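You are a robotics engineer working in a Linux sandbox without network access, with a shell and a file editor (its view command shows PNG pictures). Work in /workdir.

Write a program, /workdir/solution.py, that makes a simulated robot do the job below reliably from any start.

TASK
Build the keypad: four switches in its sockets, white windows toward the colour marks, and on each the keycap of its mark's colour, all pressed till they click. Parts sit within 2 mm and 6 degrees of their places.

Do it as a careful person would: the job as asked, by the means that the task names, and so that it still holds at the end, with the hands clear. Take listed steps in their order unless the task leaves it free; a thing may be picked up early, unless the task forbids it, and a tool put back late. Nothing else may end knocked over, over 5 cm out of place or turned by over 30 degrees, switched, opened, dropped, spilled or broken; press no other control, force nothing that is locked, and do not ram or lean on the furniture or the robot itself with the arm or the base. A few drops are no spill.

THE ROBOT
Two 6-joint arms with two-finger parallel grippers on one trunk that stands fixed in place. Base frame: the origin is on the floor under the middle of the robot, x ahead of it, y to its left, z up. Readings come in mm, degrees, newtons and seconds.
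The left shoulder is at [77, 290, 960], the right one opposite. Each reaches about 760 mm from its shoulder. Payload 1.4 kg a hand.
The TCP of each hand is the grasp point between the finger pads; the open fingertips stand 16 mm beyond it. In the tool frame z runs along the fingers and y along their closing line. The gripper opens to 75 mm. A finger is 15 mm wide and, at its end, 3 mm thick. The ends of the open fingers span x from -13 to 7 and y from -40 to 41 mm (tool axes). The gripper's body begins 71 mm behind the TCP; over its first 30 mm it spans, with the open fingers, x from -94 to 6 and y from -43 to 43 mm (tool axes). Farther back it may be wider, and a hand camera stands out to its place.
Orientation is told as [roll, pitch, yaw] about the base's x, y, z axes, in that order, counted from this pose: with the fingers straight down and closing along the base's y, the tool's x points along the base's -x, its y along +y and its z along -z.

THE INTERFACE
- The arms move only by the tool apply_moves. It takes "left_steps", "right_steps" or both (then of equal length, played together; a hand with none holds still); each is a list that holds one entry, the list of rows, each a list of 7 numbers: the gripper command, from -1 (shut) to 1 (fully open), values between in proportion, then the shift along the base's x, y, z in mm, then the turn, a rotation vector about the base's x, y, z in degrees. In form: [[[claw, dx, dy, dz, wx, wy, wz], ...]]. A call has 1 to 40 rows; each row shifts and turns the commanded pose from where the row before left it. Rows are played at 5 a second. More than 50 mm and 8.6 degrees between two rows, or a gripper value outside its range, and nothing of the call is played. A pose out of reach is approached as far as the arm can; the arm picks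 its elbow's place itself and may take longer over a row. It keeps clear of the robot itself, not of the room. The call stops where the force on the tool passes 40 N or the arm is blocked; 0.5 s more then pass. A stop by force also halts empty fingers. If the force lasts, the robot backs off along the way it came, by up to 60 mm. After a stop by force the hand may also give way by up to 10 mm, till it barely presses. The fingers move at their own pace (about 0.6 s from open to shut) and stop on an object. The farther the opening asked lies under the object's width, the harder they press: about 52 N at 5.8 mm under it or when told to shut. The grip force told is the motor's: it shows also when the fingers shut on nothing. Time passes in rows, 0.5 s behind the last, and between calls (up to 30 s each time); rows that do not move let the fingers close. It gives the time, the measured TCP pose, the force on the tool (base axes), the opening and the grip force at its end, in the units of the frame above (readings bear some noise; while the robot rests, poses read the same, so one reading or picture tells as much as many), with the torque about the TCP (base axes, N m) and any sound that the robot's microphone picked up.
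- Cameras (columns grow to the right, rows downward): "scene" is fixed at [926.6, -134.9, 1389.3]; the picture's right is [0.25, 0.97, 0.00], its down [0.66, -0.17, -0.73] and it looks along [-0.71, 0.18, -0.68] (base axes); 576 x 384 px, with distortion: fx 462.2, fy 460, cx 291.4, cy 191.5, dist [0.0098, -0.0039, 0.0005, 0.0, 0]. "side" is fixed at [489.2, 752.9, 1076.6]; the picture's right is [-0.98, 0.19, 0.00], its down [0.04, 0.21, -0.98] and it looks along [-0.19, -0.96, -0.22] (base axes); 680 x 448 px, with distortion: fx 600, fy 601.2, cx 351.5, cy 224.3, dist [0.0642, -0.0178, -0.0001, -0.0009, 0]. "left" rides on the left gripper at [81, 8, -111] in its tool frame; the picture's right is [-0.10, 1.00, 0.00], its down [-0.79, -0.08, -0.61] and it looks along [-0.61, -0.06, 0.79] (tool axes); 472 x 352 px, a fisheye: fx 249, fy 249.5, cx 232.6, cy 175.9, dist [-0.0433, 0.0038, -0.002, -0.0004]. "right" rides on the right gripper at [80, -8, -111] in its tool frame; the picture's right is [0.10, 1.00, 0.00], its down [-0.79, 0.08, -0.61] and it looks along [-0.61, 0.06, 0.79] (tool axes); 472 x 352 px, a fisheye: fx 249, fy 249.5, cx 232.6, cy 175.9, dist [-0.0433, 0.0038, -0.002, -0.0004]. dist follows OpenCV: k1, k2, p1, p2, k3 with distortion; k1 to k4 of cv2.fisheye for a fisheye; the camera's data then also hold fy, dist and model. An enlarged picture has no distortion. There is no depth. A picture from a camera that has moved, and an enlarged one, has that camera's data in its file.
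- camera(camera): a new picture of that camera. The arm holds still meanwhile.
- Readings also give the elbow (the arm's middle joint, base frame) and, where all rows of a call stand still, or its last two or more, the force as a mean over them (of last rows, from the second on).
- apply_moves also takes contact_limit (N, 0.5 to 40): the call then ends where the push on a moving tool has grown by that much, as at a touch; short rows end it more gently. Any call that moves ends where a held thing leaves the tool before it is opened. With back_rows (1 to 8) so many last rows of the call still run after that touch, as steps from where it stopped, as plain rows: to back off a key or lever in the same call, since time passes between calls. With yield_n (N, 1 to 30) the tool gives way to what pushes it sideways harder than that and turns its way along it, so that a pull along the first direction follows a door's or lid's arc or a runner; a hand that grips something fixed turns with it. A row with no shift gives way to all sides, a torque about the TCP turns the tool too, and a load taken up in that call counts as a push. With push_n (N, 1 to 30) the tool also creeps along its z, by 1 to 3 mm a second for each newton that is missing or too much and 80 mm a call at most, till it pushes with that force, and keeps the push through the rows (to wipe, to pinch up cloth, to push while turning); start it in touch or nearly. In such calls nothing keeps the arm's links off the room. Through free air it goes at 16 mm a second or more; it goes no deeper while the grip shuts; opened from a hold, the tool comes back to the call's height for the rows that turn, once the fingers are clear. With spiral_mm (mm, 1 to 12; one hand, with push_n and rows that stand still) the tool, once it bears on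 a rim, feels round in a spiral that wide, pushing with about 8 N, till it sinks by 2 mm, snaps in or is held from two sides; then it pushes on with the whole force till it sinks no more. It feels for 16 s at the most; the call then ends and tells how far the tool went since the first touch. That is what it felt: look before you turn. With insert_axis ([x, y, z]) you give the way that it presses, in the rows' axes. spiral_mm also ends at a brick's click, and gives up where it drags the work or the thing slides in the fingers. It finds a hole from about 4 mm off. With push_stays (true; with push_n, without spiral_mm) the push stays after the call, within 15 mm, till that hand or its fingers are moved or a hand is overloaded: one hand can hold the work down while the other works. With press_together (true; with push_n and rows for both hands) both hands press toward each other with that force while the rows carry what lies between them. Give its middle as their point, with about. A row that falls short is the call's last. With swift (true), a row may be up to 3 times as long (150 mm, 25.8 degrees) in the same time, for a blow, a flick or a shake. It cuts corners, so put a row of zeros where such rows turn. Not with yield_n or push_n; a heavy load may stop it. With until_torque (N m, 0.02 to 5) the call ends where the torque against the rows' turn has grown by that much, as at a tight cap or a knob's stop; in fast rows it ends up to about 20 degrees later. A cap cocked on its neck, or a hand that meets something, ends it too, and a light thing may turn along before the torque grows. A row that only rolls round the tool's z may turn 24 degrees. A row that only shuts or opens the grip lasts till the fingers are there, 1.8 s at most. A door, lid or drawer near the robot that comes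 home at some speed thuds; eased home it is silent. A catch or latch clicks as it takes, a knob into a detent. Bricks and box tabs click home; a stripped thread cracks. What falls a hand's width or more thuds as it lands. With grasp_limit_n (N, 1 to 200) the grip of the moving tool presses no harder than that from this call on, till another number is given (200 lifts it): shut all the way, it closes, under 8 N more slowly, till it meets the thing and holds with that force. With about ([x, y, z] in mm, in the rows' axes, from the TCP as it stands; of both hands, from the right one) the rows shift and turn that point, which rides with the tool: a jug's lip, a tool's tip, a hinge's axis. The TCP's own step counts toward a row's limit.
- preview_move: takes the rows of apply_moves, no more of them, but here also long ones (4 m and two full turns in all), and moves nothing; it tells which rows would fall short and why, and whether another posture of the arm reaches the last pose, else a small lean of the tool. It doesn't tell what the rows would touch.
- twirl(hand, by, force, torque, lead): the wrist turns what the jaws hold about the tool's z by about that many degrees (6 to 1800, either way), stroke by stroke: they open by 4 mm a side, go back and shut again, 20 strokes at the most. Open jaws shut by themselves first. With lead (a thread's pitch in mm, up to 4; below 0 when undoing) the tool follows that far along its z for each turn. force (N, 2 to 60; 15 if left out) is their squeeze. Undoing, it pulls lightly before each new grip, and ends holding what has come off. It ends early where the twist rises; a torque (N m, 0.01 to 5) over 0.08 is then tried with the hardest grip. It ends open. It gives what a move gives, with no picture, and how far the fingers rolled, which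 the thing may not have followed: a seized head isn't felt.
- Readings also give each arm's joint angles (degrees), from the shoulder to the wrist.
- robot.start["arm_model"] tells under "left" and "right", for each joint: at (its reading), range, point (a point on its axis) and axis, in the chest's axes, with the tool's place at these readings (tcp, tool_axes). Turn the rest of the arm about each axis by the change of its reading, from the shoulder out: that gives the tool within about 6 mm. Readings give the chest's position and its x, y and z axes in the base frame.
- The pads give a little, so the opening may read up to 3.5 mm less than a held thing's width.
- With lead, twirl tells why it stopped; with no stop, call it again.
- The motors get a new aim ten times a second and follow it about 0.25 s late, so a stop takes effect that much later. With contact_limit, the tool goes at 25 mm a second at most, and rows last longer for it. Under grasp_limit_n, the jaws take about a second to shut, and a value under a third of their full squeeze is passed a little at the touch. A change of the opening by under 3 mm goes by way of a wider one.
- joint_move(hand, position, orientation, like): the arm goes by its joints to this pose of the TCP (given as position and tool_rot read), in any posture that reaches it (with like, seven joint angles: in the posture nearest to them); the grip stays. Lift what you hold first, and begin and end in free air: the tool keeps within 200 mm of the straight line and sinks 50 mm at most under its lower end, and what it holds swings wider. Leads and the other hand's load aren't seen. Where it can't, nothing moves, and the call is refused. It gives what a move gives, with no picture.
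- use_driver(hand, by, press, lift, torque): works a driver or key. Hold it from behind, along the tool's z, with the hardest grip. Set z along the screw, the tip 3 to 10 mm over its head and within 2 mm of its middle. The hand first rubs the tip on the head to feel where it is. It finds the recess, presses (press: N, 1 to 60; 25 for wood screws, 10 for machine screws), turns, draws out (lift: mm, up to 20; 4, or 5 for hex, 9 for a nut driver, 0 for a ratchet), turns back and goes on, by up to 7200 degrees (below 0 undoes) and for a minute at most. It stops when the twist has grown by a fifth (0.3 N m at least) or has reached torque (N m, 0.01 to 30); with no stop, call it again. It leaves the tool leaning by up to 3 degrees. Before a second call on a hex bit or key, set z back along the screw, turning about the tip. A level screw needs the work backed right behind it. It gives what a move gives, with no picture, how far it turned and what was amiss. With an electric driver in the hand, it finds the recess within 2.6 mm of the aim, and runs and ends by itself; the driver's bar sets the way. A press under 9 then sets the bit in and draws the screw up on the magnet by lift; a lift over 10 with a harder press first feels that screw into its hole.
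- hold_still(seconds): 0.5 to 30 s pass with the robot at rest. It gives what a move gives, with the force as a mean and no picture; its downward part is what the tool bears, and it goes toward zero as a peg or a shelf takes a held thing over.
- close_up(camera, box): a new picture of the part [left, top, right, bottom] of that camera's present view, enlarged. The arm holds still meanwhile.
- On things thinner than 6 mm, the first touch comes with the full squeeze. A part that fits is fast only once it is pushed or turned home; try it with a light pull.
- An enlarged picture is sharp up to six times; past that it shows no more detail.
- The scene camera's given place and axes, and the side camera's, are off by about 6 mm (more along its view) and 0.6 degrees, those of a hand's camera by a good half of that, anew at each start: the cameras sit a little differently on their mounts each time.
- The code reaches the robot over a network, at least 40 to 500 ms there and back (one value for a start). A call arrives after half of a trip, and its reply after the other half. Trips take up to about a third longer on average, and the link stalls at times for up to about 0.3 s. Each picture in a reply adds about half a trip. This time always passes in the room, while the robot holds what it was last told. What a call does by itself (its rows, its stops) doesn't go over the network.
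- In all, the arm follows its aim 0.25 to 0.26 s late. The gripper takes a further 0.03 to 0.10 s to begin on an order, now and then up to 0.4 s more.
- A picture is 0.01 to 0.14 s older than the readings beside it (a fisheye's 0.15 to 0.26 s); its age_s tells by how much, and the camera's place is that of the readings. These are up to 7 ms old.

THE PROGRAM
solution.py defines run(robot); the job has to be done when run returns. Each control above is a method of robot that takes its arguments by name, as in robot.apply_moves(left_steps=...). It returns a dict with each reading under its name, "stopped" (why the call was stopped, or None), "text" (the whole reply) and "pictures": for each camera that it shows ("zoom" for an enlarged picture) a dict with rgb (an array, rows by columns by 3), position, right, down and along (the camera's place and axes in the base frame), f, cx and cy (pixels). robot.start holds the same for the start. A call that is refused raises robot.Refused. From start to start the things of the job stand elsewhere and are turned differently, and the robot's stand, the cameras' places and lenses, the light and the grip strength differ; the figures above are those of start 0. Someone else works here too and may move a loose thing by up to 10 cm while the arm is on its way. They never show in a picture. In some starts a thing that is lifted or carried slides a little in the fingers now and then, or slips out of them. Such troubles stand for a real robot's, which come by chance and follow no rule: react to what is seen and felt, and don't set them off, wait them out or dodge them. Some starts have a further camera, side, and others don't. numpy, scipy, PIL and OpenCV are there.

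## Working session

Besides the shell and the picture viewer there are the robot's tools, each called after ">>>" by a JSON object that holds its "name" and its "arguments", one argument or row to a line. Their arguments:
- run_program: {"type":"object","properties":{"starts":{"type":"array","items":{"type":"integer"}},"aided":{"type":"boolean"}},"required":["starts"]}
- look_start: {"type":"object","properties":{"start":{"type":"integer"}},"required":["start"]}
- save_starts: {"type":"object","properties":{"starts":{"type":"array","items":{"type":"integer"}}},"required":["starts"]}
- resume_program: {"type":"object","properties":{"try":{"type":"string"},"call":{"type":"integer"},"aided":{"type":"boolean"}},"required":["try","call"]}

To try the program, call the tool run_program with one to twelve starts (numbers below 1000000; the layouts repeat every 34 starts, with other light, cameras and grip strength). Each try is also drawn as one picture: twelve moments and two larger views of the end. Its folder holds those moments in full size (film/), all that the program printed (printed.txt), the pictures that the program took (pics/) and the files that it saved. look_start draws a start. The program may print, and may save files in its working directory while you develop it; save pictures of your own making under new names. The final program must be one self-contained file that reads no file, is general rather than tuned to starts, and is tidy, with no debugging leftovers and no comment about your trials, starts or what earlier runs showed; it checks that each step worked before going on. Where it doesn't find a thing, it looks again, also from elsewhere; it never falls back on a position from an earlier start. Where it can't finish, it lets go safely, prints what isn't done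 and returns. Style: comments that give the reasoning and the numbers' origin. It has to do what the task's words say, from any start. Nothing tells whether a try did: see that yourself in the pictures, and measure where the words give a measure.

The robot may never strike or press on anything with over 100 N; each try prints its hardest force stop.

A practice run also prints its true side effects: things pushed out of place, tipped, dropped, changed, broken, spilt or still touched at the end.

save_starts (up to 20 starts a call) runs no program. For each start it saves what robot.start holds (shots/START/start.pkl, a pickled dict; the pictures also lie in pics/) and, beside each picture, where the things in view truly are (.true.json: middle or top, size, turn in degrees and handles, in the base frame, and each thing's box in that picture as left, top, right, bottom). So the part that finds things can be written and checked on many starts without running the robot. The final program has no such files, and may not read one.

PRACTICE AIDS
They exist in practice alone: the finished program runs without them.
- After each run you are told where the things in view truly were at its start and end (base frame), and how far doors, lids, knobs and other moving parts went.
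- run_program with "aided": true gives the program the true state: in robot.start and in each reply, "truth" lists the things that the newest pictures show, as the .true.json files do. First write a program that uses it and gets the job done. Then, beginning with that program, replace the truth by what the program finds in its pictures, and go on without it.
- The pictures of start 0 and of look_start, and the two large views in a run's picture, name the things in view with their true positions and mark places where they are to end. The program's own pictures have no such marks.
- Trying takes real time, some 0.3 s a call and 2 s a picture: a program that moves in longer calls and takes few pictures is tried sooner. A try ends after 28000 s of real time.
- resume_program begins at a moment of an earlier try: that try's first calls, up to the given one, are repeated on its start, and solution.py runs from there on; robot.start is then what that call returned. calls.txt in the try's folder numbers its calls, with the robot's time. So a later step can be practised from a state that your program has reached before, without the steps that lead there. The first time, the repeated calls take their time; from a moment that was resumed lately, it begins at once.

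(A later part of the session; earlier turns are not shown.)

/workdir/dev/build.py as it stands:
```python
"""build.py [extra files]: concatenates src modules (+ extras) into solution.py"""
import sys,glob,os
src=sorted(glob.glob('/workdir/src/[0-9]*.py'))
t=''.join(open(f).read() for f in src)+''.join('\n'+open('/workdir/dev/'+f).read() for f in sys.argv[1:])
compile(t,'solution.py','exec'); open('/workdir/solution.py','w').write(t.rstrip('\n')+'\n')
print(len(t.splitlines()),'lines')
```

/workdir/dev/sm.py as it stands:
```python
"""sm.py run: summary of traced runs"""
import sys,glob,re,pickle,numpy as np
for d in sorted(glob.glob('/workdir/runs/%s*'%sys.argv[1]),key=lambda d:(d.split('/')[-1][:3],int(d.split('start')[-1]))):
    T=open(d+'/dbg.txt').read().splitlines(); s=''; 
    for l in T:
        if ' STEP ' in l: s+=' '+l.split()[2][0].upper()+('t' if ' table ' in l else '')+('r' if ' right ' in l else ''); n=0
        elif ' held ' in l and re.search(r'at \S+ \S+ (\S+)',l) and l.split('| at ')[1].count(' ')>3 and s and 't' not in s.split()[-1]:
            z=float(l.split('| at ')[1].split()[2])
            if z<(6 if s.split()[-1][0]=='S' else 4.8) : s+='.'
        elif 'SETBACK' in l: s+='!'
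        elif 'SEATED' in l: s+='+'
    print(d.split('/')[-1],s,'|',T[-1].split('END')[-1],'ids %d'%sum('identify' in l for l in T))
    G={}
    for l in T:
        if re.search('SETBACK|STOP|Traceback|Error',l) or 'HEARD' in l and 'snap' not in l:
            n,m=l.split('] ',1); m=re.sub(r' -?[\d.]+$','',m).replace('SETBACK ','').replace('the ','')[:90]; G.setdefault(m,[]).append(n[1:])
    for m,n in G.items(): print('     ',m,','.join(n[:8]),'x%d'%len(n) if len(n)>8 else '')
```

>>> {"name": "run_program", "arguments": {
  "starts": [241,242,243,244,245,246,247,248,249,250,251,252]
}}

```text
start 241: the program ran to its end; ended at 776 s after 468 calls; force stops 0; side effects: none; picture: runs/036_start241/film.png
truly, at the start (base frame, mm): keypad case middle [486.0, -98.0, 759.0], turned -60.0 degrees; key switch middle [406.0, -11.0, 759.0], turned -156.0 degrees; key switch middle [393.0, 54.0, 759.0], turned -83.0 degrees; key switch middle [530.0, 52.0, 759.0], turned 25.0 degrees; key switch middle [585.0, -9.0, 759.0], turned 110.0 degrees; green keycap middle [346.0, 44.0, 755.0], turned 79.0 degrees; red keycap middle [428.0, -39.0, 755.0], turned -49.0 degrees; blue keycap middle [353.0, 129.0, 755.0], turned 85.0 degrees; yellow keycap middle [444.0, 107.0, 755.0], turned -13.0 degrees; switch holder middle [501.0, -1.0, 754.0], turned -45.0 degrees; red circuit board middle [484.0, 244.0, 753.0], turned -45.0 degrees; antistatic brush middle [546.0, 159.0, 758.0], turned -37.0 degrees
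truly, at the end (base frame, mm): keypad case middle [487.0, -98.0, 759.0], turned -61.0 degrees; key switch middle [507.0, -119.0, 769.0], turned -61.0 degrees; key switch middle [498.0, -102.0, 769.0], turned -60.0 degrees; key switch middle [479.0, -69.0, 769.0], turned -61.0 degrees; key switch middle [488.0, -86.0, 769.0], turned -61.0 degrees; green keycap middle [479.0, -69.0, 779.0], turned -60.0 degrees; red keycap middle [488.0, -86.0, 779.0], turned -60.0 degrees; blue keycap middle [498.0, -102.0, 779.0], turned -61.0 degrees; yellow keycap middle [507.0, -119.0, 779.0], turned -151.0 degrees; red circuit board middle [484.0, 244.0, 753.0], turned -45.0 degrees; tweezer leg middle [240.0, 507.0, 755.0], turned to -0.0 degrees (shut 0.0, open 4.0); pair of tweezers middle [234.0, 519.0, 755.0], turned -89.0 degrees; inner frame middle [273.0, 566.0, 757.0], turned -78.0 degrees; swivel cap middle [233.0, 586.0, 758.0], turned to -0.0 degrees (shut 0.0, open 360.0); battery tester middle [539.0, 468.0, 759.0], turned -45.0 degrees; antistatic brush middle [546.0, 159.0, 758.0], turned -37.0 degrees
truly, parts that move: heat key slides from 0 (shut) to 2 (open) mm: -0 at the start, -0 to -0 on the way, -0 at the end; test key slides from 0 (shut) to 2 (open) mm: -0 at the start, -0 to -0 on the way, -0 at the end; top pedestal drawer slides from 0 (shut) to 455 (open) mm: 0 at the start, 0 to 0 on the way, 0 at the end; tweezer leg turns from 0 (shut) to 4 (open) degrees: -0 at the start, -0 to -0 on the way, -0 at the end; swivel cap turns from 0 (shut) to 360 (open) degrees: -0 at the start, -0 to -0 on the way, -0 at the end
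Setback: the blue keycap is not where it was
All four switches and keycaps are home.

start 242: the program ran to its end; ended at 1085 s after 629 calls; force stops 0; side effects: none; picture: runs/036_start242/film.png
truly, at the start (base frame, mm): keypad case middle [488.0, 37.0, 759.0], turned -111.0 degrees; key switch middle [409.0, 120.0, 759.0], turned -91.0 degrees; key switch middle [579.0, 186.0, 759.0], turned 110.0 degrees; key switch middle [563.0, 1.0, 759.0], turned 10.0 degrees; key switch middle [605.0, 154.0, 759.0], turned 152.0 degrees; green keycap middle [536.0, 205.0, 755.0], turned -35.0 degrees; red keycap middle [438.0, 209.0, 755.0], turned 146.0 degrees; blue keycap middle [650.0, 104.0, 755.0], turned -24.0 degrees; yellow keycap middle [419.0, 271.0, 755.0], turned 76.0 degrees; pair of tweezers middle [269.0, 625.0, 755.0], turned -89.0 degrees; tweezer leg middle [275.0, 613.0, 755.0], turned to -0.0 degrees (shut 0.0, open 4.0); red circuit board middle [520.0, 350.0, 753.0], turned -45.0 degrees; switch holder middle [536.0, 105.0, 754.0], turned -45.0 degrees; inner frame middle [308.0, 672.0, 757.0], turned -78.0 degrees; swivel cap middle [268.0, 692.0, 758.0], turned to -0.0 degrees (shut 0.0, open 360.0); antistatic brush middle [581.0, 265.0, 758.0], turned -37.0 degrees
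truly, at the end (base frame, mm): keypad case middle [489.0, 37.0, 759.0], turned -112.0 degrees; key switch middle [485.0, 8.0, 769.0], turned -113.0 degrees; key switch middle [492.0, 25.0, 769.0], turned -113.0 degrees; key switch middle [507.0, 60.0, 769.0], turned -112.0 degrees; key switch middle [500.0, 43.0, 769.0], turned -112.0 degrees; green keycap middle [507.0, 60.0, 779.0], turned -111.0 degrees; red keycap middle [500.0, 43.0, 779.0], turned 157.0 degrees; blue keycap middle [492.0, 25.0, 779.0], turned -112.0 degrees; yellow keycap middle [485.0, 8.0, 779.0], turned 68.0 degrees; red circuit board middle [520.0, 350.0, 753.0], turned -45.0 degrees; pair of tweezers middle [269.0, 625.0, 755.0], turned -89.0 degrees; tweezer leg middle [275.0, 613.0, 755.0], turned to -0.0 degrees (shut 0.0, open 4.0); antistatic brush middle [581.0, 265.0, 758.0], turned -37.0 degrees; switch holder middle [536.0, 105.0, 754.0], turned -45.0 degrees; inner frame middle [308.0, 672.0, 757.0], turned -78.0 degrees; test key middle [573.0, 540.0, 768.0], slid to -0.0 (shut 0.0, open 2.0)
truly, parts that move: tweezer leg turns from 0 (shut) to 4 (open) degrees: -0 at the start, -0 to -0 on the way, -0 at the end; swivel cap turns from 0 (shut) to 360 (open) degrees: -0 at the start, -0 to -0 on the way, -0 at the end; heat key slides from 0 (shut) to 2 (open) mm: -0 at the start, -0 to -0 on the way, -0 at the end; top pedestal drawer slides from 0 (shut) to 455 (open) mm: 0 at the start, 0 to 0 on the way, 0 at the end; test key slides from 0 (shut) to 2 (open) mm: -0 at the start, -0 to -0 on the way, -0 at the end
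All four switches and keycaps are home.

start 243: the program ran to its end; ended at 829 s after 493 calls; force stops 0; side effects: none; picture: runs/036_start243/film.png
truly, at the start (base frame, mm): keypad case middle [444.0, 7.0, 759.0], turned -104.0 degrees; key switch middle [483.0, 222.0, 759.0], turned 37.0 degrees; key switch middle [565.0, -19.0, 758.0], turned 100.0 degrees; key switch middle [372.0, 155.0, 759.0], turned -155.0 degrees; key switch middle [527.0, -87.0, 759.0], turned -153.0 degrees; green keycap middle [506.0, 82.0, 755.0], turned 157.0 degrees; red keycap middle [472.0, 137.0, 755.0], turned -168.0 degrees; blue keycap middle [397.0, 183.0, 755.0], turned 129.0 degrees; yellow keycap middle [601.0, 90.0, 755.0], turned 86.0 degrees; red circuit board middle [520.0, 280.0, 753.0], turned -45.0 degrees; antistatic brush middle [581.0, 194.0, 758.0], turned -37.0 degrees; switch holder middle [582.0, 16.0, 754.0], turned -61.0 degrees; tweezer leg middle [275.0, 542.0, 755.0], turned to -0.0 degrees (shut 0.0, open 4.0); pair of tweezers middle [269.0, 554.0, 755.0], turned -89.0 degrees; test key middle [573.0, 469.0, 768.0], slid to -0.0 (shut 0.0, open 2.0); parts tray middle [684.0, 111.0, 758.0], turned -45.0 degrees
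truly, at the end (base frame, mm): keypad case middle [445.0, 7.0, 759.0], turned -104.0 degrees; key switch middle [454.0, 14.0, 769.0], turned -104.0 degrees; key switch middle [450.0, -4.0, 769.0], turned -103.0 degrees; key switch middle [459.0, 32.0, 769.0], turned -104.0 degrees; key switch middle [445.0, -23.0, 769.0], turned -104.0 degrees; green keycap middle [459.0, 32.0, 779.0], turned 76.0 degrees; red keycap middle [454.0, 14.0, 779.0], turned 165.0 degrees; blue keycap middle [450.0, -4.0, 779.0], turned -14.0 degrees; yellow keycap middle [445.0, -23.0, 779.0], turned -14.0 degrees; pair of tweezers middle [269.0, 554.0, 755.0], turned -89.0 degrees; tweezer leg middle [275.0, 542.0, 755.0], turned to -0.0 degrees (shut 0.0, open 4.0); red circuit board middle [520.0, 280.0, 753.0], turned -45.0 degrees; inner frame middle [308.0, 601.0, 757.0], turned -78.0 degrees; swivel cap middle [269.0, 621.0, 758.0], turned to -0.0 degrees (shut 0.0, open 360.0); test key middle [573.0, 469.0, 768.0], slid to -0.0 (shut 0.0, open 2.0); antistatic brush middle [581.0, 194.0, 758.0], turned -37.0 degrees
truly, parts that move: tweezer leg turns from 0 (shut) to 4 (open) degrees: -0 at the start, -0 to -0 on the way, -0 at the end; test key slides from 0 (shut) to 2 (open) mm: -0 at the start, -0 to -0 on the way, -0 at the end; heat key slides from 0 (shut) to 2 (open) mm: -0 at the start, -0 to -0 on the way, -0 at the end; top pedestal drawer slides from 0 (shut) to 455 (open) mm: 0 at the start, 0 to 0 on the way, 0 at the end; swivel cap turns from 0 (shut) to 360 (open) degrees: -0 at the start, -0 to -0 on the way, -0 at the end
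All four switches and keycaps are home.

start 244: the program ran to its end; ended at 883 s after 534 calls; force stops 0; side effects: none; picture: runs/036_start244/film.png
truly, at the start (base frame, mm): keypad case middle [508.0, -58.0, 759.0], turned -127.0 degrees; key switch middle [487.0, 199.0, 759.0], turned -45.0 degrees; key switch middle [393.0, 48.0, 759.0], turned 133.0 degrees; key switch middle [430.0, -12.0, 759.0], turned -81.0 degrees; key switch middle [467.0, 13.0, 759.0], turned 49.0 degrees; green keycap middle [340.0, 111.0, 755.0], turned -119.0 degrees; red keycap middle [437.0, 59.0, 755.0], turned 91.0 degrees; blue keycap middle [516.0, 115.0, 755.0], turned 3.0 degrees; yellow keycap middle [384.0, 133.0, 755.0], turned 101.0 degrees; switch holder middle [501.0, 69.0, 754.0], turned -45.0 degrees; red circuit board middle [484.0, 315.0, 753.0], turned -45.0 degrees; antistatic brush middle [546.0, 229.0, 758.0], turned -37.0 degrees; parts tray middle [648.0, 147.0, 758.0], turned -45.0 degrees
truly, at the end (base frame, mm): keypad case middle [510.0, -58.0, 759.0], turned -127.0 degrees; key switch middle [521.0, -54.0, 769.0], turned -126.0 degrees; key switch middle [510.0, -70.0, 769.0], turned -127.0 degrees; key switch middle [498.0, -85.0, 769.0], turned -126.0 degrees; key switch middle [532.0, -39.0, 769.0], turned -127.0 degrees; green keycap middle [532.0, -39.0, 779.0], turned -127.0 degrees; red keycap middle [521.0, -54.0, 779.0], turned 143.0 degrees; blue keycap middle [510.0, -70.0, 779.0], turned -37.0 degrees; yellow keycap middle [498.0, -85.0, 779.0], turned 143.0 degrees; red circuit board middle [484.0, 315.0, 753.0], turned -45.0 degrees; tweezer leg middle [240.0, 578.0, 755.0], turned to -0.0 degrees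 (shut 0.0, open 4.0); pair of tweezers middle [234.0, 589.0, 755.0], turned -89.0 degrees; antistatic brush middle [546.0, 229.0, 758.0], turned -37.0 degrees; test key middle [538.0, 504.0, 768.0], slid to -0.0 (shut 0.0, open 2.0); inner frame middle [273.0, 636.0, 757.0], turned -78.0 degrees; switch holder middle [501.0, 69.0, 754.0], turned -45.0 degrees
truly, parts that move: test key slides from 0 (shut) to 2 (open) mm: -0 at the start, -0 to -0 on the way, -0 at the end; top pedestal drawer slides from 0 (shut) to 455 (open) mm: 0 at the start, 0 to 0 on the way, 0 at the end; tweezer leg turns from 0 (shut) to 4 (open) degrees: -0 at the start, -0 to -0 on the way, -0 at the end; heat key slides from 0 (shut) to 2 (open) mm: -0 at the start, -0 to -0 on the way, -0 at the end
Setback: the blue keycap is not where it was
All four switches and keycaps are home.

start 245: the program ran to its end; ended at 916 s after 524 calls; force stops 0; side effects: none; picture: runs/036_start245/film.png
truly, at the start (base frame, mm): keypad case middle [342.0, 41.0, 759.0], turned 41.0 degrees; key switch middle [492.0, 133.0, 759.0], turned 164.0 degrees; key switch middle [534.0, 71.0, 759.0], turned 61.0 degrees; key switch middle [496.0, 59.0, 759.0], turned -121.0 degrees; key switch middle [435.0, 151.0, 759.0], turned -144.0 degrees; green keycap middle [470.0, -103.0, 755.0], turned -100.0 degrees; red keycap middle [463.0, -22.0, 755.0], turned -26.0 degrees; blue keycap middle [411.0, -10.0, 755.0], turned -24.0 degrees; yellow keycap middle [456.0, 99.0, 755.0], turned -52.0 degrees; red circuit board middle [449.0, 279.0, 753.0], turned -45.0 degrees; antistatic brush middle [510.0, 194.0, 758.0], turned -37.0 degrees; switch holder middle [465.0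, 34.0, 754.0], turned -45.0 degrees; test key middle [503.0, 469.0, 768.0], slid to -0.0 (shut 0.0, open 2.0); battery tester middle [503.0, 504.0, 759.0], turned -45.0 degrees; parts tray middle [613.0, 111.0, 758.0], turned -45.0 degrees; tweezer leg middle [205.0, 542.0, 755.0], turned to -0.0 degrees (shut 0.0, open 4.0)
truly, at the end (base frame, mm): keypad case middle [342.0, 39.0, 759.0], turned 41.0 degrees; key switch middle [359.0, 63.0, 769.0], turned 41.0 degrees; key switch middle [316.0, 26.0, 769.0], turned 41.0 degrees; key switch middle [345.0, 51.0, 769.0], turned 41.0 degrees; key switch middle [331.0, 38.0, 769.0], turned 41.0 degrees; green keycap middle [316.0, 26.0, 779.0], turned 130.0 degrees; red keycap middle [331.0, 38.0, 779.0], turned 40.0 degrees; blue keycap middle [345.0, 51.0, 779.0], turned 40.0 degrees; yellow keycap middle [359.0, 63.0, 779.0], turned -49.0 degrees; red circuit board middle [449.0, 279.0, 753.0], turned -45.0 degrees; tweezer leg middle [205.0, 542.0, 755.0], turned to -0.0 degrees (shut 0.0, open 4.0); test key middle [503.0, 469.0, 768.0], slid to -0.0 (shut 0.0, open 2.0); pair of tweezers middle [198.0, 554.0, 755.0], turned -89.0 degrees; antistatic brush middle [510.0, 194.0, 758.0], turned -37.0 degrees; battery tester middle [503.0, 504.0, 759.0], turned -45.0 degrees; inner frame middle [237.0, 601.0, 757.0], turned -78.0 degrees
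truly, parts that move: test key slides from 0 (shut) to 2 (open) mm: -0 at the start, -0 to -0 on the way, -0 at the end; tweezer leg turns from 0 (shut) to 4 (open) degrees: -0 at the start, -0 to -0 on the way, -0 at the end; heat key slides from 0 (shut) to 2 (open) mm: -0 at the start, -0 to -0 on the way, -0 at the end; top pedestal drawer slides from 0 (shut) to 455 (open) mm: 0 at the start, 0 to 0 on the way, 0 at the end
Setback: the switch is not where it was
Setback: the switch lies otherwise than it did
All four switches and keycaps are home.

start 246: the program ran to its end; ended at 861 s after 497 calls; force stops 0; side effects: none; picture: runs/036_start246/film.png
truly, at the start (base frame, mm): keypad case middle [466.0, -99.0, 759.0], turned -120.0 degrees; key switch middle [329.0, 166.0, 759.0], turned -99.0 degrees; key switch middle [222.0, 142.0, 759.0], turned 88.0 degrees; key switch middle [546.0, 82.0, 759.0], turned 5.0 degrees; key switch middle [566.0, 47.0, 759.0], turned 164.0 degrees; green keycap middle [360.0, 54.0, 755.0], turned 171.0 degrees; red keycap middle [402.0, -57.0, 755.0], turned -19.0 degrees; blue keycap middle [445.0, -27.0, 755.0], turned 41.0 degrees; yellow keycap middle [357.0, -4.0, 755.0], turned -87.0 degrees; switch holder middle [465.0, 34.0, 754.0], turned -45.0 degrees; red circuit board middle [449.0, 279.0, 753.0], turned -45.0 degrees; antistatic brush middle [510.0, 194.0, 758.0], turned -37.0 degrees; parts tray middle [613.0, 111.0, 758.0], turned -45.0 degrees; heat key middle [651.0, 179.0, 770.0], slid to -0.0 (shut 0.0, open 2.0); screen warmer middle [645.0, 292.0, 761.0], turned -45.0 degrees; test key middle [503.0, 469.0, 768.0], slid to -0.0 (shut 0.0, open 2.0)
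truly, at the end (base frame, mm): keypad case middle [468.0, -101.0, 759.0], turned -121.0 degrees; key switch middle [459.0, -129.0, 769.0], turned -121.0 degrees; key switch middle [488.0, -80.0, 769.0], turned -122.0 degrees; key switch middle [469.0, -112.0, 769.0], turned -121.0 degrees; key switch middle [479.0, -96.0, 769.0], turned -121.0 degrees; green keycap middle [488.0, -80.0, 779.0], turned 149.0 degrees; red keycap middle [479.0, -96.0, 779.0], turned 60.0 degrees; blue keycap middle [469.0, -112.0, 779.0], turned 149.0 degrees; yellow keycap middle [459.0, -129.0, 779.0], turned -121.0 degrees; red circuit board middle [449.0, 279.0, 753.0], turned -45.0 degrees; tweezer leg middle [205.0, 542.0, 755.0], turned to -0.0 degrees (shut 0.0, open 4.0); pair of tweezers middle [198.0, 554.0, 755.0], turned -89.0 degrees; test key middle [503.0, 469.0, 768.0], slid to -0.0 (shut 0.0, open 2.0); antistatic brush middle [510.0, 194.0, 758.0], turned -37.0 degrees; battery tester middle [503.0, 504.0, 759.0], turned -45.0 degrees; inner frame middle [237.0, 601.0, 757.0], turned -78.0 degrees
truly, parts that move: heat key slides from 0 (shut) to 2 (open) mm: -0 at the start, -0 to -0 on the way, -0 at the end; test key slides from 0 (shut) to 2 (open) mm: -0 at the start, -0 to -0 on the way, -0 at the end; top pedestal drawer slides from 0 (shut) to 455 (open) mm: 0 at the start, 0 to 0 on the way, 0 at the end; tweezer leg turns from 0 (shut) to 4 (open) degrees: -0 at the start, -0 to -0 on the way, -0 at the end
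All four switches and keycaps are home.

start 247: the program ran to its end; ended at 752 s after 451 calls; force stops 0; side effects: none; picture: runs/036_start247/film.png
truly, at the start (base frame, mm): keypad case middle [516.0, 49.0, 759.0], turned -80.0 degrees; key switch middle [342.0, -21.0, 759.0], turned -36.0 degrees; key switch middle [394.0, -129.0, 759.0], turned 85.0 degrees; key switch middle [392.0, -72.0, 759.0], turned -38.0 degrees; key switch middle [395.0, -21.0, 759.0], turned -58.0 degrees; green keycap middle [349.0, -63.0, 755.0], turned 3.0 degrees; red keycap middle [347.0, 104.0, 755.0], turned 94.0 degrees; blue keycap middle [538.0, -72.0, 755.0], turned -117.0 degrees; yellow keycap middle [359.0, 61.0, 755.0], turned 27.0 degrees; switch holder middle [453.0, -55.0, 754.0], turned -90.0 degrees; parts tray middle [612.0, -105.0, 758.0], turned -90.0 degrees; red circuit board middle [615.0, 130.0, 753.0], turned -90.0 degrees; antistatic brush middle [598.0, 26.0, 758.0], turned -82.0 degrees; heat key middle [687.0, -84.0, 770.0], slid to -0.0 (shut 0.0, open 2.0)
truly, at the end (base frame, mm): keypad case middle [518.0, 49.0, 759.0], turned -80.0 degrees; key switch middle [526.0, 41.0, 769.0], turned -80.0 degrees; key switch middle [530.0, 22.0, 769.0], turned -79.0 degrees; key switch middle [523.0, 60.0, 769.0], turned -79.0 degrees; key switch middle [519.0, 78.0, 769.0], turned -79.0 degrees; green keycap middle [519.0, 78.0, 779.0], turned 11.0 degrees; red keycap middle [523.0, 60.0, 779.0], turned 101.0 degrees; blue keycap middle [526.0, 41.0, 779.0], turned -170.0 degrees; yellow keycap middle [530.0, 22.0, 779.0], turned -79.0 degrees; switch holder middle [453.0, -55.0, 754.0], turned -90.0 degrees; pair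 of tweezers middle [632.0, 501.0, 755.0], turned -134.0 degrees; red circuit board middle [615.0, 130.0, 753.0], turned -90.0 degrees; tweezer leg middle [628.0, 488.0, 755.0], turned to -0.0 degrees (shut 0.0, open 4.0); parts tray middle [612.0, -105.0, 758.0], turned -90.0 degrees
truly, parts that move: heat key slides from 0 (shut) to 2 (open) mm: -0 at the start, -0 to -0 on the way, -0 at the end; tweezer leg turns from 0 (shut) to 4 (open) degrees: -0 at the start, -0 to -0 on the way, -0 at the end; top pedestal drawer slides from 0 (shut) to 455 (open) mm: 0 at the start, 0 to 0 on the way, 0 at the end
All four switches and keycaps are home.

start 248: the program ran to its end; ended at 760 s after 446 calls; force stops 0; side effects: none; picture: runs/036_start248/film.png
truly, at the start (base frame, mm): keypad case middle [347.0, 41.0, 759.0], turned -139.0 degrees; key switch middle [289.0, 260.0, 759.0], turned 149.0 degrees; key switch middle [489.0, 83.0, 759.0], turned -120.0 degrees; key switch middle [428.0, 167.0, 759.0], turned 51.0 degrees; key switch middle [486.0, -22.0, 759.0], turned -126.0 degrees; green keycap middle [245.0, 93.0, 755.0], turned 53.0 degrees; red keycap middle [413.0, -5.0, 755.0], turned -151.0 degrees; blue keycap middle [549.0, 77.0, 755.0], turned -50.0 degrees; yellow keycap middle [448.0, 106.0, 755.0], turned 132.0 degrees; antistatic brush middle [475.0, 229.0, 758.0], turned -37.0 degrees; switch holder middle [430.0, 69.0, 754.0], turned -45.0 degrees; red circuit board middle [414.0, 315.0, 753.0], turned -45.0 degrees; parts tray middle [578.0, 146.0, 758.0], turned -45.0 degrees; heat key middle [616.0, 214.0, 770.0], slid to -0.0 (shut 0.0, open 2.0); screen warmer middle [610.0, 327.0, 761.0], turned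 -45.0 degrees; test key middle [467.0, 504.0, 768.0], slid to -0.0 (shut 0.0, open 2.0)
truly, at the end (base frame, mm): keypad case middle [346.0, 41.0, 759.0], turned -140.0 degrees; key switch middle [373.0, 54.0, 769.0], turned -140.0 degrees; key switch middle [344.0, 30.0, 769.0], turned -140.0 degrees; key switch middle [329.0, 17.0, 769.0], turned -140.0 degrees; key switch middle [358.0, 42.0, 769.0], turned -140.0 degrees; green keycap middle [373.0, 54.0, 779.0], turned -139.0 degrees; red keycap middle [358.0, 42.0, 779.0], turned -140.0 degrees; blue keycap middle [344.0, 30.0, 779.0], turned -140.0 degrees; yellow keycap middle [329.0, 17.0, 779.0], turned -50.0 degrees; red circuit board middle [414.0, 315.0, 753.0], turned -45.0 degrees; antistatic brush middle [475.0, 229.0, 758.0], turned -37.0 degrees; test key middle [467.0, 504.0, 768.0], slid to -0.0 (shut 0.0, open 2.0); battery tester middle [468.0, 539.0, 759.0], turned -45.0 degrees; switch holder middle [430.0, 69.0, 754.0], turned -45.0 degrees; tweezer leg middle [169.0, 578.0, 755.0], turned to -0.0 degrees (shut 0.0, open 4.0); pair of tweezers middle [163.0, 589.0, 755.0], turned -89.0 degrees
truly, parts that move: heat key slides from 0 (shut) to 2 (open) mm: -0 at the start, -0 to -0 on the way, -0 at the end; test key slides from 0 (shut) to 2 (open) mm: -0 at the start, -0 to -0 on the way, -0 at the end; top pedestal drawer slides from 0 (shut) to 455 (open) mm: 0 at the start, 0 to 0 on the way, 0 at the end; tweezer leg turns from 0 (shut) to 4 (open) degrees: -0 at the start, -0 to -0 on the way, -0 at the end
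Setback: the yellow keycap is not where it was
Setback: the green keycap is not where it was
All four switches and keycaps are home.

start 249: the program ran to its end; ended at 870 s after 525 calls; force stops 0; side effects: none; picture: runs/036_start249/film.png
truly, at the start (base frame, mm): keypad case middle [489.0, -81.0, 759.0], turned -92.0 degrees; key switch middle [639.0, -30.0, 759.0], turned -22.0 degrees; key switch middle [603.0, -126.0, 759.0], turned -67.0 degrees; key switch middle [415.0, -24.0, 759.0], turned -21.0 degrees; key switch middle [521.0, 96.0, 759.0], turned -122.0 degrees; green keycap middle [600.0, -29.0, 755.0], turned 19.0 degrees; red keycap middle [483.0, 114.0, 755.0], turned 170.0 degrees; blue keycap middle [566.0, 115.0, 755.0], turned -70.0 degrees; yellow keycap middle [500.0, 37.0, 755.0], turned -98.0 degrees; switch holder middle [553.0, -55.0, 754.0], turned -90.0 degrees
truly, at the end (base frame, mm): keypad case middle [491.0, -81.0, 759.0], turned -93.0 degrees; key switch middle [499.0, -53.0, 769.0], turned -93.0 degrees; key switch middle [498.0, -72.0, 769.0], turned -93.0 degrees; key switch middle [496.0, -110.0, 769.0], turned -93.0 degrees; key switch middle [497.0, -91.0, 769.0], turned -93.0 degrees; green keycap middle [499.0, -53.0, 779.0], turned 87.0 degrees; red keycap middle [498.0, -72.0, 779.0], turned 174.0 degrees; blue keycap middle [497.0, -91.0, 779.0], turned -93.0 degrees; yellow keycap middle [496.0, -110.0, 779.0], turned -4.0 degrees; switch holder middle [553.0, -55.0, 754.0], turned -90.0 degrees
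truly, parts that move: test key slides from 0 (shut) to 2 (open) mm: -0 at the start, -0 to -0 on the way, -0 at the end; heat key slides from 0 (shut) to 2 (open) mm: -0 at the start, -0 to -0 on the way, -0 at the end; tweezer leg turns from 0 (shut) to 4 (open) degrees: -0 at the start, -0 to -0 on the way, -0 at the end; top pedestal drawer slides from 0 (shut) to 455 (open) mm: 0 at the start, 0 to 0 on the way, 0 at the end
All four switches and keycaps are home.

start 250: the program ran to its end; ended at 733 s after 434 calls; force stops 0; side effects: none; picture: runs/036_start250/film.png
truly, at the start (base frame, mm): keypad case middle [305.0, 79.0, 759.0], turned 51.0 degrees; key switch middle [353.0, 202.0, 759.0], turned 25.0 degrees; key switch middle [487.0, 77.0, 759.0], turned -104.0 degrees; key switch middle [372.0, 150.0, 759.0], turned -176.0 degrees; key switch middle [461.0, -42.0, 759.0], turned 101.0 degrees; green keycap middle [470.0, 163.0, 755.0], turned 107.0 degrees; red keycap middle [296.0, 197.0, 755.0], turned 42.0 degrees; blue keycap middle [429.0, -4.0, 755.0], turned -32.0 degrees; yellow keycap middle [376.0, -27.0, 755.0], turned 14.0 degrees; switch holder middle [430.0, 69.0, 754.0], turned -45.0 degrees; red circuit board middle [414.0, 315.0, 753.0], turned -45.0 degrees; antistatic brush middle [475.0, 229.0, 758.0], turned -37.0 degrees; parts tray middle [578.0, 146.0, 758.0], turned -45.0 degrees; heat key middle [616.0, 214.0, 770.0], slid to -0.0 (shut 0.0, open 2.0); screen warmer middle [610.0, 327.0, 761.0], turned -45.0 degrees
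truly, at the end (base frame, mm): keypad case middle [306.0, 78.0, 759.0], turned 50.0 degrees; key switch middle [294.0, 76.0, 769.0], turned 50.0 degrees; key switch middle [319.0, 105.0, 769.0], turned 50.0 degrees; key switch middle [306.0, 90.0, 769.0], turned 50.0 degrees; key switch middle [282.0, 61.0, 769.0], turned 50.0 degrees; green keycap middle [282.0, 61.0, 779.0], turned 50.0 degrees; red keycap middle [294.0, 76.0, 779.0], turned 138.0 degrees; blue keycap middle [306.0, 90.0, 779.0], turned -131.0 degrees; yellow keycap middle [319.0, 105.0, 779.0], turned -131.0 degrees; red circuit board middle [414.0, 315.0, 753.0], turned -45.0 degrees; antistatic brush middle [475.0, 229.0, 758.0], turned -37.0 degrees; test key middle [467.0, 504.0, 768.0], slid to -0.0 (shut 0.0, open 2.0); battery tester middle [468.0, 539.0, 759.0], turned -45.0 degrees; switch holder middle [430.0, 69.0, 754.0], turned -45.0 degrees; tweezer leg middle [169.0, 578.0, 755.0], turned to -0.0 degrees (shut 0.0, open 4.0); pair of tweezers middle [163.0, 589.0, 755.0], turned -89.0 degrees
truly, parts that move: heat key slides from 0 (shut) to 2 (open) mm: -0 at the start, -0 to -0 on the way, -0 at the end; test key slides from 0 (shut) to 2 (open) mm: -0 at the start, -0 to -0 on the way, -0 at the end; top pedestal drawer slides from 0 (shut) to 455 (open) mm: 0 at the start, 0 to 0 on the way, 0 at the end; tweezer leg turns from 0 (shut) to 4 (open) degrees: -0 at the start, -0 to -0 on the way, -0 at the end
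Setback: the switch is not where it was
All four switches and keycaps are home.

start 251: the program ran to its end; ended at 953 s after 522 calls; force stops 0; side effects: none; picture: runs/036_start251/film.png
truly, at the start (base frame, mm): keypad case middle [486.0, 51.0, 759.0], turned -43.0 degrees; key switch middle [578.0, 8.0, 759.0], turned 103.0 degrees; key switch middle [378.0, 144.0, 759.0], turned -175.0 degrees; key switch middle [581.0, 206.0, 759.0], turned -60.0 degrees; key switch middle [544.0, -21.0, 759.0], turned 146.0 degrees; green keycap middle [486.0, 216.0, 755.0], turned -150.0 degrees; red keycap middle [432.0, 119.0, 755.0], turned -108.0 degrees; blue keycap middle [431.0, 25.0, 755.0], turned -42.0 degrees; yellow keycap middle [442.0, 182.0, 755.0], turned 21.0 degrees; red circuit board middle [520.0, 350.0, 753.0], turned -45.0 degrees; switch holder middle [536.0, 105.0, 754.0], turned -45.0 degrees; antistatic brush middle [581.0, 265.0, 758.0], turned -37.0 degrees; parts tray middle [684.0, 182.0, 758.0], turned -45.0 degrees; heat key middle [722.0, 250.0, 770.0], slid to -0.0 (shut 0.0, open 2.0)
truly, at the end (base frame, mm): keypad case middle [486.0, 52.0, 759.0], turned -42.0 degrees; key switch middle [498.0, 50.0, 769.0], turned -42.0 degrees; key switch middle [470.0, 76.0, 769.0], turned -42.0 degrees; key switch middle [512.0, 38.0, 769.0], turned -42.0 degrees; key switch middle [484.0, 63.0, 769.0], turned -42.0 degrees; green keycap middle [470.0, 76.0, 779.0], turned 137.0 degrees; red keycap middle [484.0, 63.0, 779.0], turned -43.0 degrees; blue keycap middle [498.0, 50.0, 779.0], turned 48.0 degrees; yellow keycap middle [512.0, 38.0, 779.0], turned 49.0 degrees; red circuit board middle [520.0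, 350.0, 753.0], turned -45.0 degrees; antistatic brush middle [581.0, 265.0, 758.0], turned -37.0 degrees; pair of tweezers middle [269.0, 625.0, 755.0], turned -89.0 degrees; tweezer leg middle [275.0, 613.0, 755.0], turned to -0.0 degrees (shut 0.0, open 4.0); switch holder middle [536.0, 105.0, 754.0], turned -45.0 degrees; test key middle [573.0, 540.0, 768.0], slid to -0.0 (shut 0.0, open 2.0); inner frame middle [308.0, 672.0, 757.0], turned -78.0 degrees
truly, parts that move: heat key slides from 0 (shut) to 2 (open) mm: -0 at the start, -0 to -0 on the way, -0 at the end; test key slides from 0 (shut) to 2 (open) mm: -0 at the start, -0 to -0 on the way, -0 at the end; top pedestal drawer slides from 0 (shut) to 455 (open) mm: 0 at the start, 0 to 0 on the way, 0 at the end; tweezer leg turns from 0 (shut) to 4 (open) degrees: -0 at the start, -0 to -0 on the way, -0 at the end
Setback: the switch is not where it was
All four switches and keycaps are home.

start 252: the program ran to its end; ended at 884 s after 527 calls; force stops 0; side effects: none; picture: runs/036_start252/film.png
truly, at the start (base frame, mm): keypad case middle [449.0, 159.0, 759.0], turned 10.0 degrees; key switch middle [396.0, -78.0, 759.0], turned 132.0 degrees; key switch middle [393.0, -19.0, 759.0], turned 46.0 degrees; key switch middle [341.0, -5.0, 759.0], turned 69.0 degrees; key switch middle [508.0, -76.0, 759.0], turned 162.0 degrees; green keycap middle [373.0, -143.0, 755.0], turned 146.0 degrees; red keycap middle [546.0, 25.0, 755.0], turned 115.0 degrees; blue keycap middle [500.0, -10.0, 755.0], turned -113.0 degrees; yellow keycap middle [493.0, -153.0, 755.0], turned -9.0 degrees; switch holder middle [453.0, -55.0, 754.0], turned -90.0 degrees; red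 circuit board middle [615.0, 130.0, 753.0], turned -90.0 degrees; antistatic brush middle [598.0, 26.0, 758.0], turned -82.0 degrees; parts tray middle [612.0, -105.0, 758.0], turned -90.0 degrees
truly, at the end (base frame, mm): keypad case middle [449.0, 160.0, 759.0], turned 9.0 degrees; key switch middle [439.0, 165.0, 769.0], turned 9.0 degrees; key switch middle [476.0, 171.0, 769.0], turned 9.0 degrees; key switch middle [457.0, 168.0, 769.0], turned 9.0 degrees; key switch middle [420.0, 162.0, 769.0], turned 10.0 degrees; green keycap middle [420.0, 162.0, 779.0], turned -169.0 degrees; red keycap middle [439.0, 165.0, 779.0], turned -171.0 degrees; blue keycap middle [457.0, 168.0, 779.0], turned -82.0 degrees; yellow keycap middle [476.0, 171.0, 779.0], turned 8.0 degrees; switch holder middle [453.0, -55.0, 754.0], turned -90.0 degrees; red circuit board middle [615.0, 130.0, 753.0], turned -90.0 degrees; pair of tweezers middle [632.0, 501.0, 755.0], turned -134.0 degrees; tweezer leg middle [628.0, 489.0, 755.0], turned to -0.0 degrees (shut 0.0, open 4.0)
truly, parts that move: heat key slides from 0 (shut) to 2 (open) mm: -0 at the start, -0 to -0 on the way, -0 at the end; test key slides from 0 (shut) to 2 (open) mm: -0 at the start, -0 to -0 on the way, -0 at the end; top pedestal drawer slides from 0 (shut) to 455 (open) mm: 0 at the start, 0 to 0 on the way, 0 at the end; tweezer leg turns from 0 (shut) to 4 (open) degrees: -0 at the start, -0 to -0 on the way, -0 at the end
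All four switches and keycaps are home.
```

```bash
cd /workdir/dev; python3 sm.py 036
```

```text
036_start241  Sr...+ Sr.+ S.+ Str Sr.+ Rr..+ Yr.+ Gr.+ Br! Br.+ |  [] cpu 55 real 905 ids 11
      blue keycap is not where it was 355 
036_start242  Sr...+ St Sr..+ St Sr...+ St Sr.+ Rr.+ Yt Yr.+ Gt Gr...+ Bt Br.+ |  [] cpu 83 real 1205 ids 19
036_start243  S.+ S..+ Sr.+ St St Sr.+ R.+ G.+ Y.+ B.+ |  [] cpu 100 real 1049 ids 23
036_start244  Sr..+ Sr.+ St Sr.+ St Sr.+ Yr.+ Rr.+ Gr.+ Br! Bt Br.+ |  [] cpu 62 real 976 ids 13
      blue keycap is not where it was 391 
036_start245  S.+ S.+ S.+ S! St St S! St S.+ Y.+ B.+ R.+ G.+ |  [] cpu 118 real 1089 ids 32
      switch is not where it was 154 
      switch lies otherwise than it did 253 
036_start246  Sr.+ St Sr.+ St Sr.+ Str Sr.+ Br.+ Rr..+ Gr.+ Yr.+ |  [] cpu 67 real 973 ids 13
036_start247  S.+ S.+ S...+ Str S..+ R.+ Y.+ G.+ B.+ |  [] cpu 56 real 854 ids 11
036_start248  S.+ S.+ Sr.+ S.+ R.+ Y! Y.+ B.+ Gr! G.+ |  [] cpu 90 real 930 ids 23
      yellow keycap is not where it was 251 
      green keycap is not where it was 338 
036_start249  Sr+ Sr....+ Str Sr.+ S..+ Yr.+ Rr..+ Gr.+ Bt Br.+ |  [] cpu 90 real 1024 ids 20
036_start250  S.+ S! S.+ S+ S.+ R.+ G.+ Y.+ B.+ |  [] cpu 131 real 945 ids 38
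      switch is not where it was 101 
036_start251  S.+ St S..+ Str! Str S.+ Str S.+ G.+ R.+ Y.+ B.+ |  [] cpu 86 real 1033 ids 22
      switch is not where it was 163 
036_start252  S+ S..+ Str S.+ Str S..+ B.+ G.+ R.+ Ytr Y.+ |  [] cpu 93 real 1093 ids 23
```

```bash
cd /workdir/dev; python3 build.py; cd ..; grep -n -i "dbg\|pickle\|open(\|truth\|trial\|practice\|earlier\|debug\|TODO\|\bstarts\b\|\bruns\b" solution.py; grep -n "^import\|^from\|print(" solution.py; awk 'length>120' solution.py | wc -l; tail -32 solution.py; md5sum solution.py
```

```text
1619 lines
107:# The case's origin is the middle of its top; x runs along the row, y toward the marks.
731:        starts = picture.slide(fingers, [shift(*sight * share) @ pose for share in np.linspace(-0.06, 0.06, 7)], 7)
732:        seen = max((picture.fit(fingers, pose, [5, 5, 5, 0.3, 0.3, 0.3], start=start) for _, start in starts[:4]),
1263:        starts = [picture.slide(kind.solids, guesses, reach, others)[0][1]] + [expected] * (not turned)
1265:                                [reach, reach, 1 + reach / 5, lean, lean, 4], others, start) for start in starts),
8:import re
9:from dataclasses import dataclass
10:from itertools import product
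12:import cv2
13:import numpy as np
14:from numpy.linalg import inv, norm
15:from scipy.ndimage import gaussian_filter1d
16:from scipy.spatial import ConvexHull
17:from scipy.spatial.transform import Rotation
1252:        print("Not found:", ", ".join(kind.name for kind in missing()))
1595:            print("Setback:", trouble)
1611:            print("Not seated:", ", ".join(kind.name for kind, _ in self.wanted()))
1613:            print("All parts are in place, but not all keycaps are known to be latched and straight.")
1615:            print("All four switches and keycaps are home.")
0

    def attempt(self, *actions):
        try:
            for action in actions:
                action()
            return True
        except self.troubles as trouble:
            print("Setback:", trouble)
            for arm in self.out:
                arm.mishaps.append((arm.pose, 1))
            return False

    def work(self):
        setbacks, best = 0, 0
        while setbacks < self.SETBACKS and self.impasses < self.IMPASSES:
            if self.attempt(self.clear_hands, self.build):
                break
            setbacks = 1 + setbacks * (len(self.bench.seated) <= best)
            best = max(best, len(self.bench.seated))
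        any(self.attempt(self.clear_hands) for _ in range(4))
        for arm in self.out:
            self.attempt(arm.park)
        if self.wanted():
            print("Not seated:", ", ".join(kind.name for kind, _ in self.wanted()))
        elif not self.checked:
            print("All parts are in place, but not all keycaps are known to be latched and straight.")
        else:
            print("All four switches and keycaps are home.")


def run(robot):
    Job(robot).work()
75dee4c9dbb098059e69dcf7d922e9e4  solution.py
```

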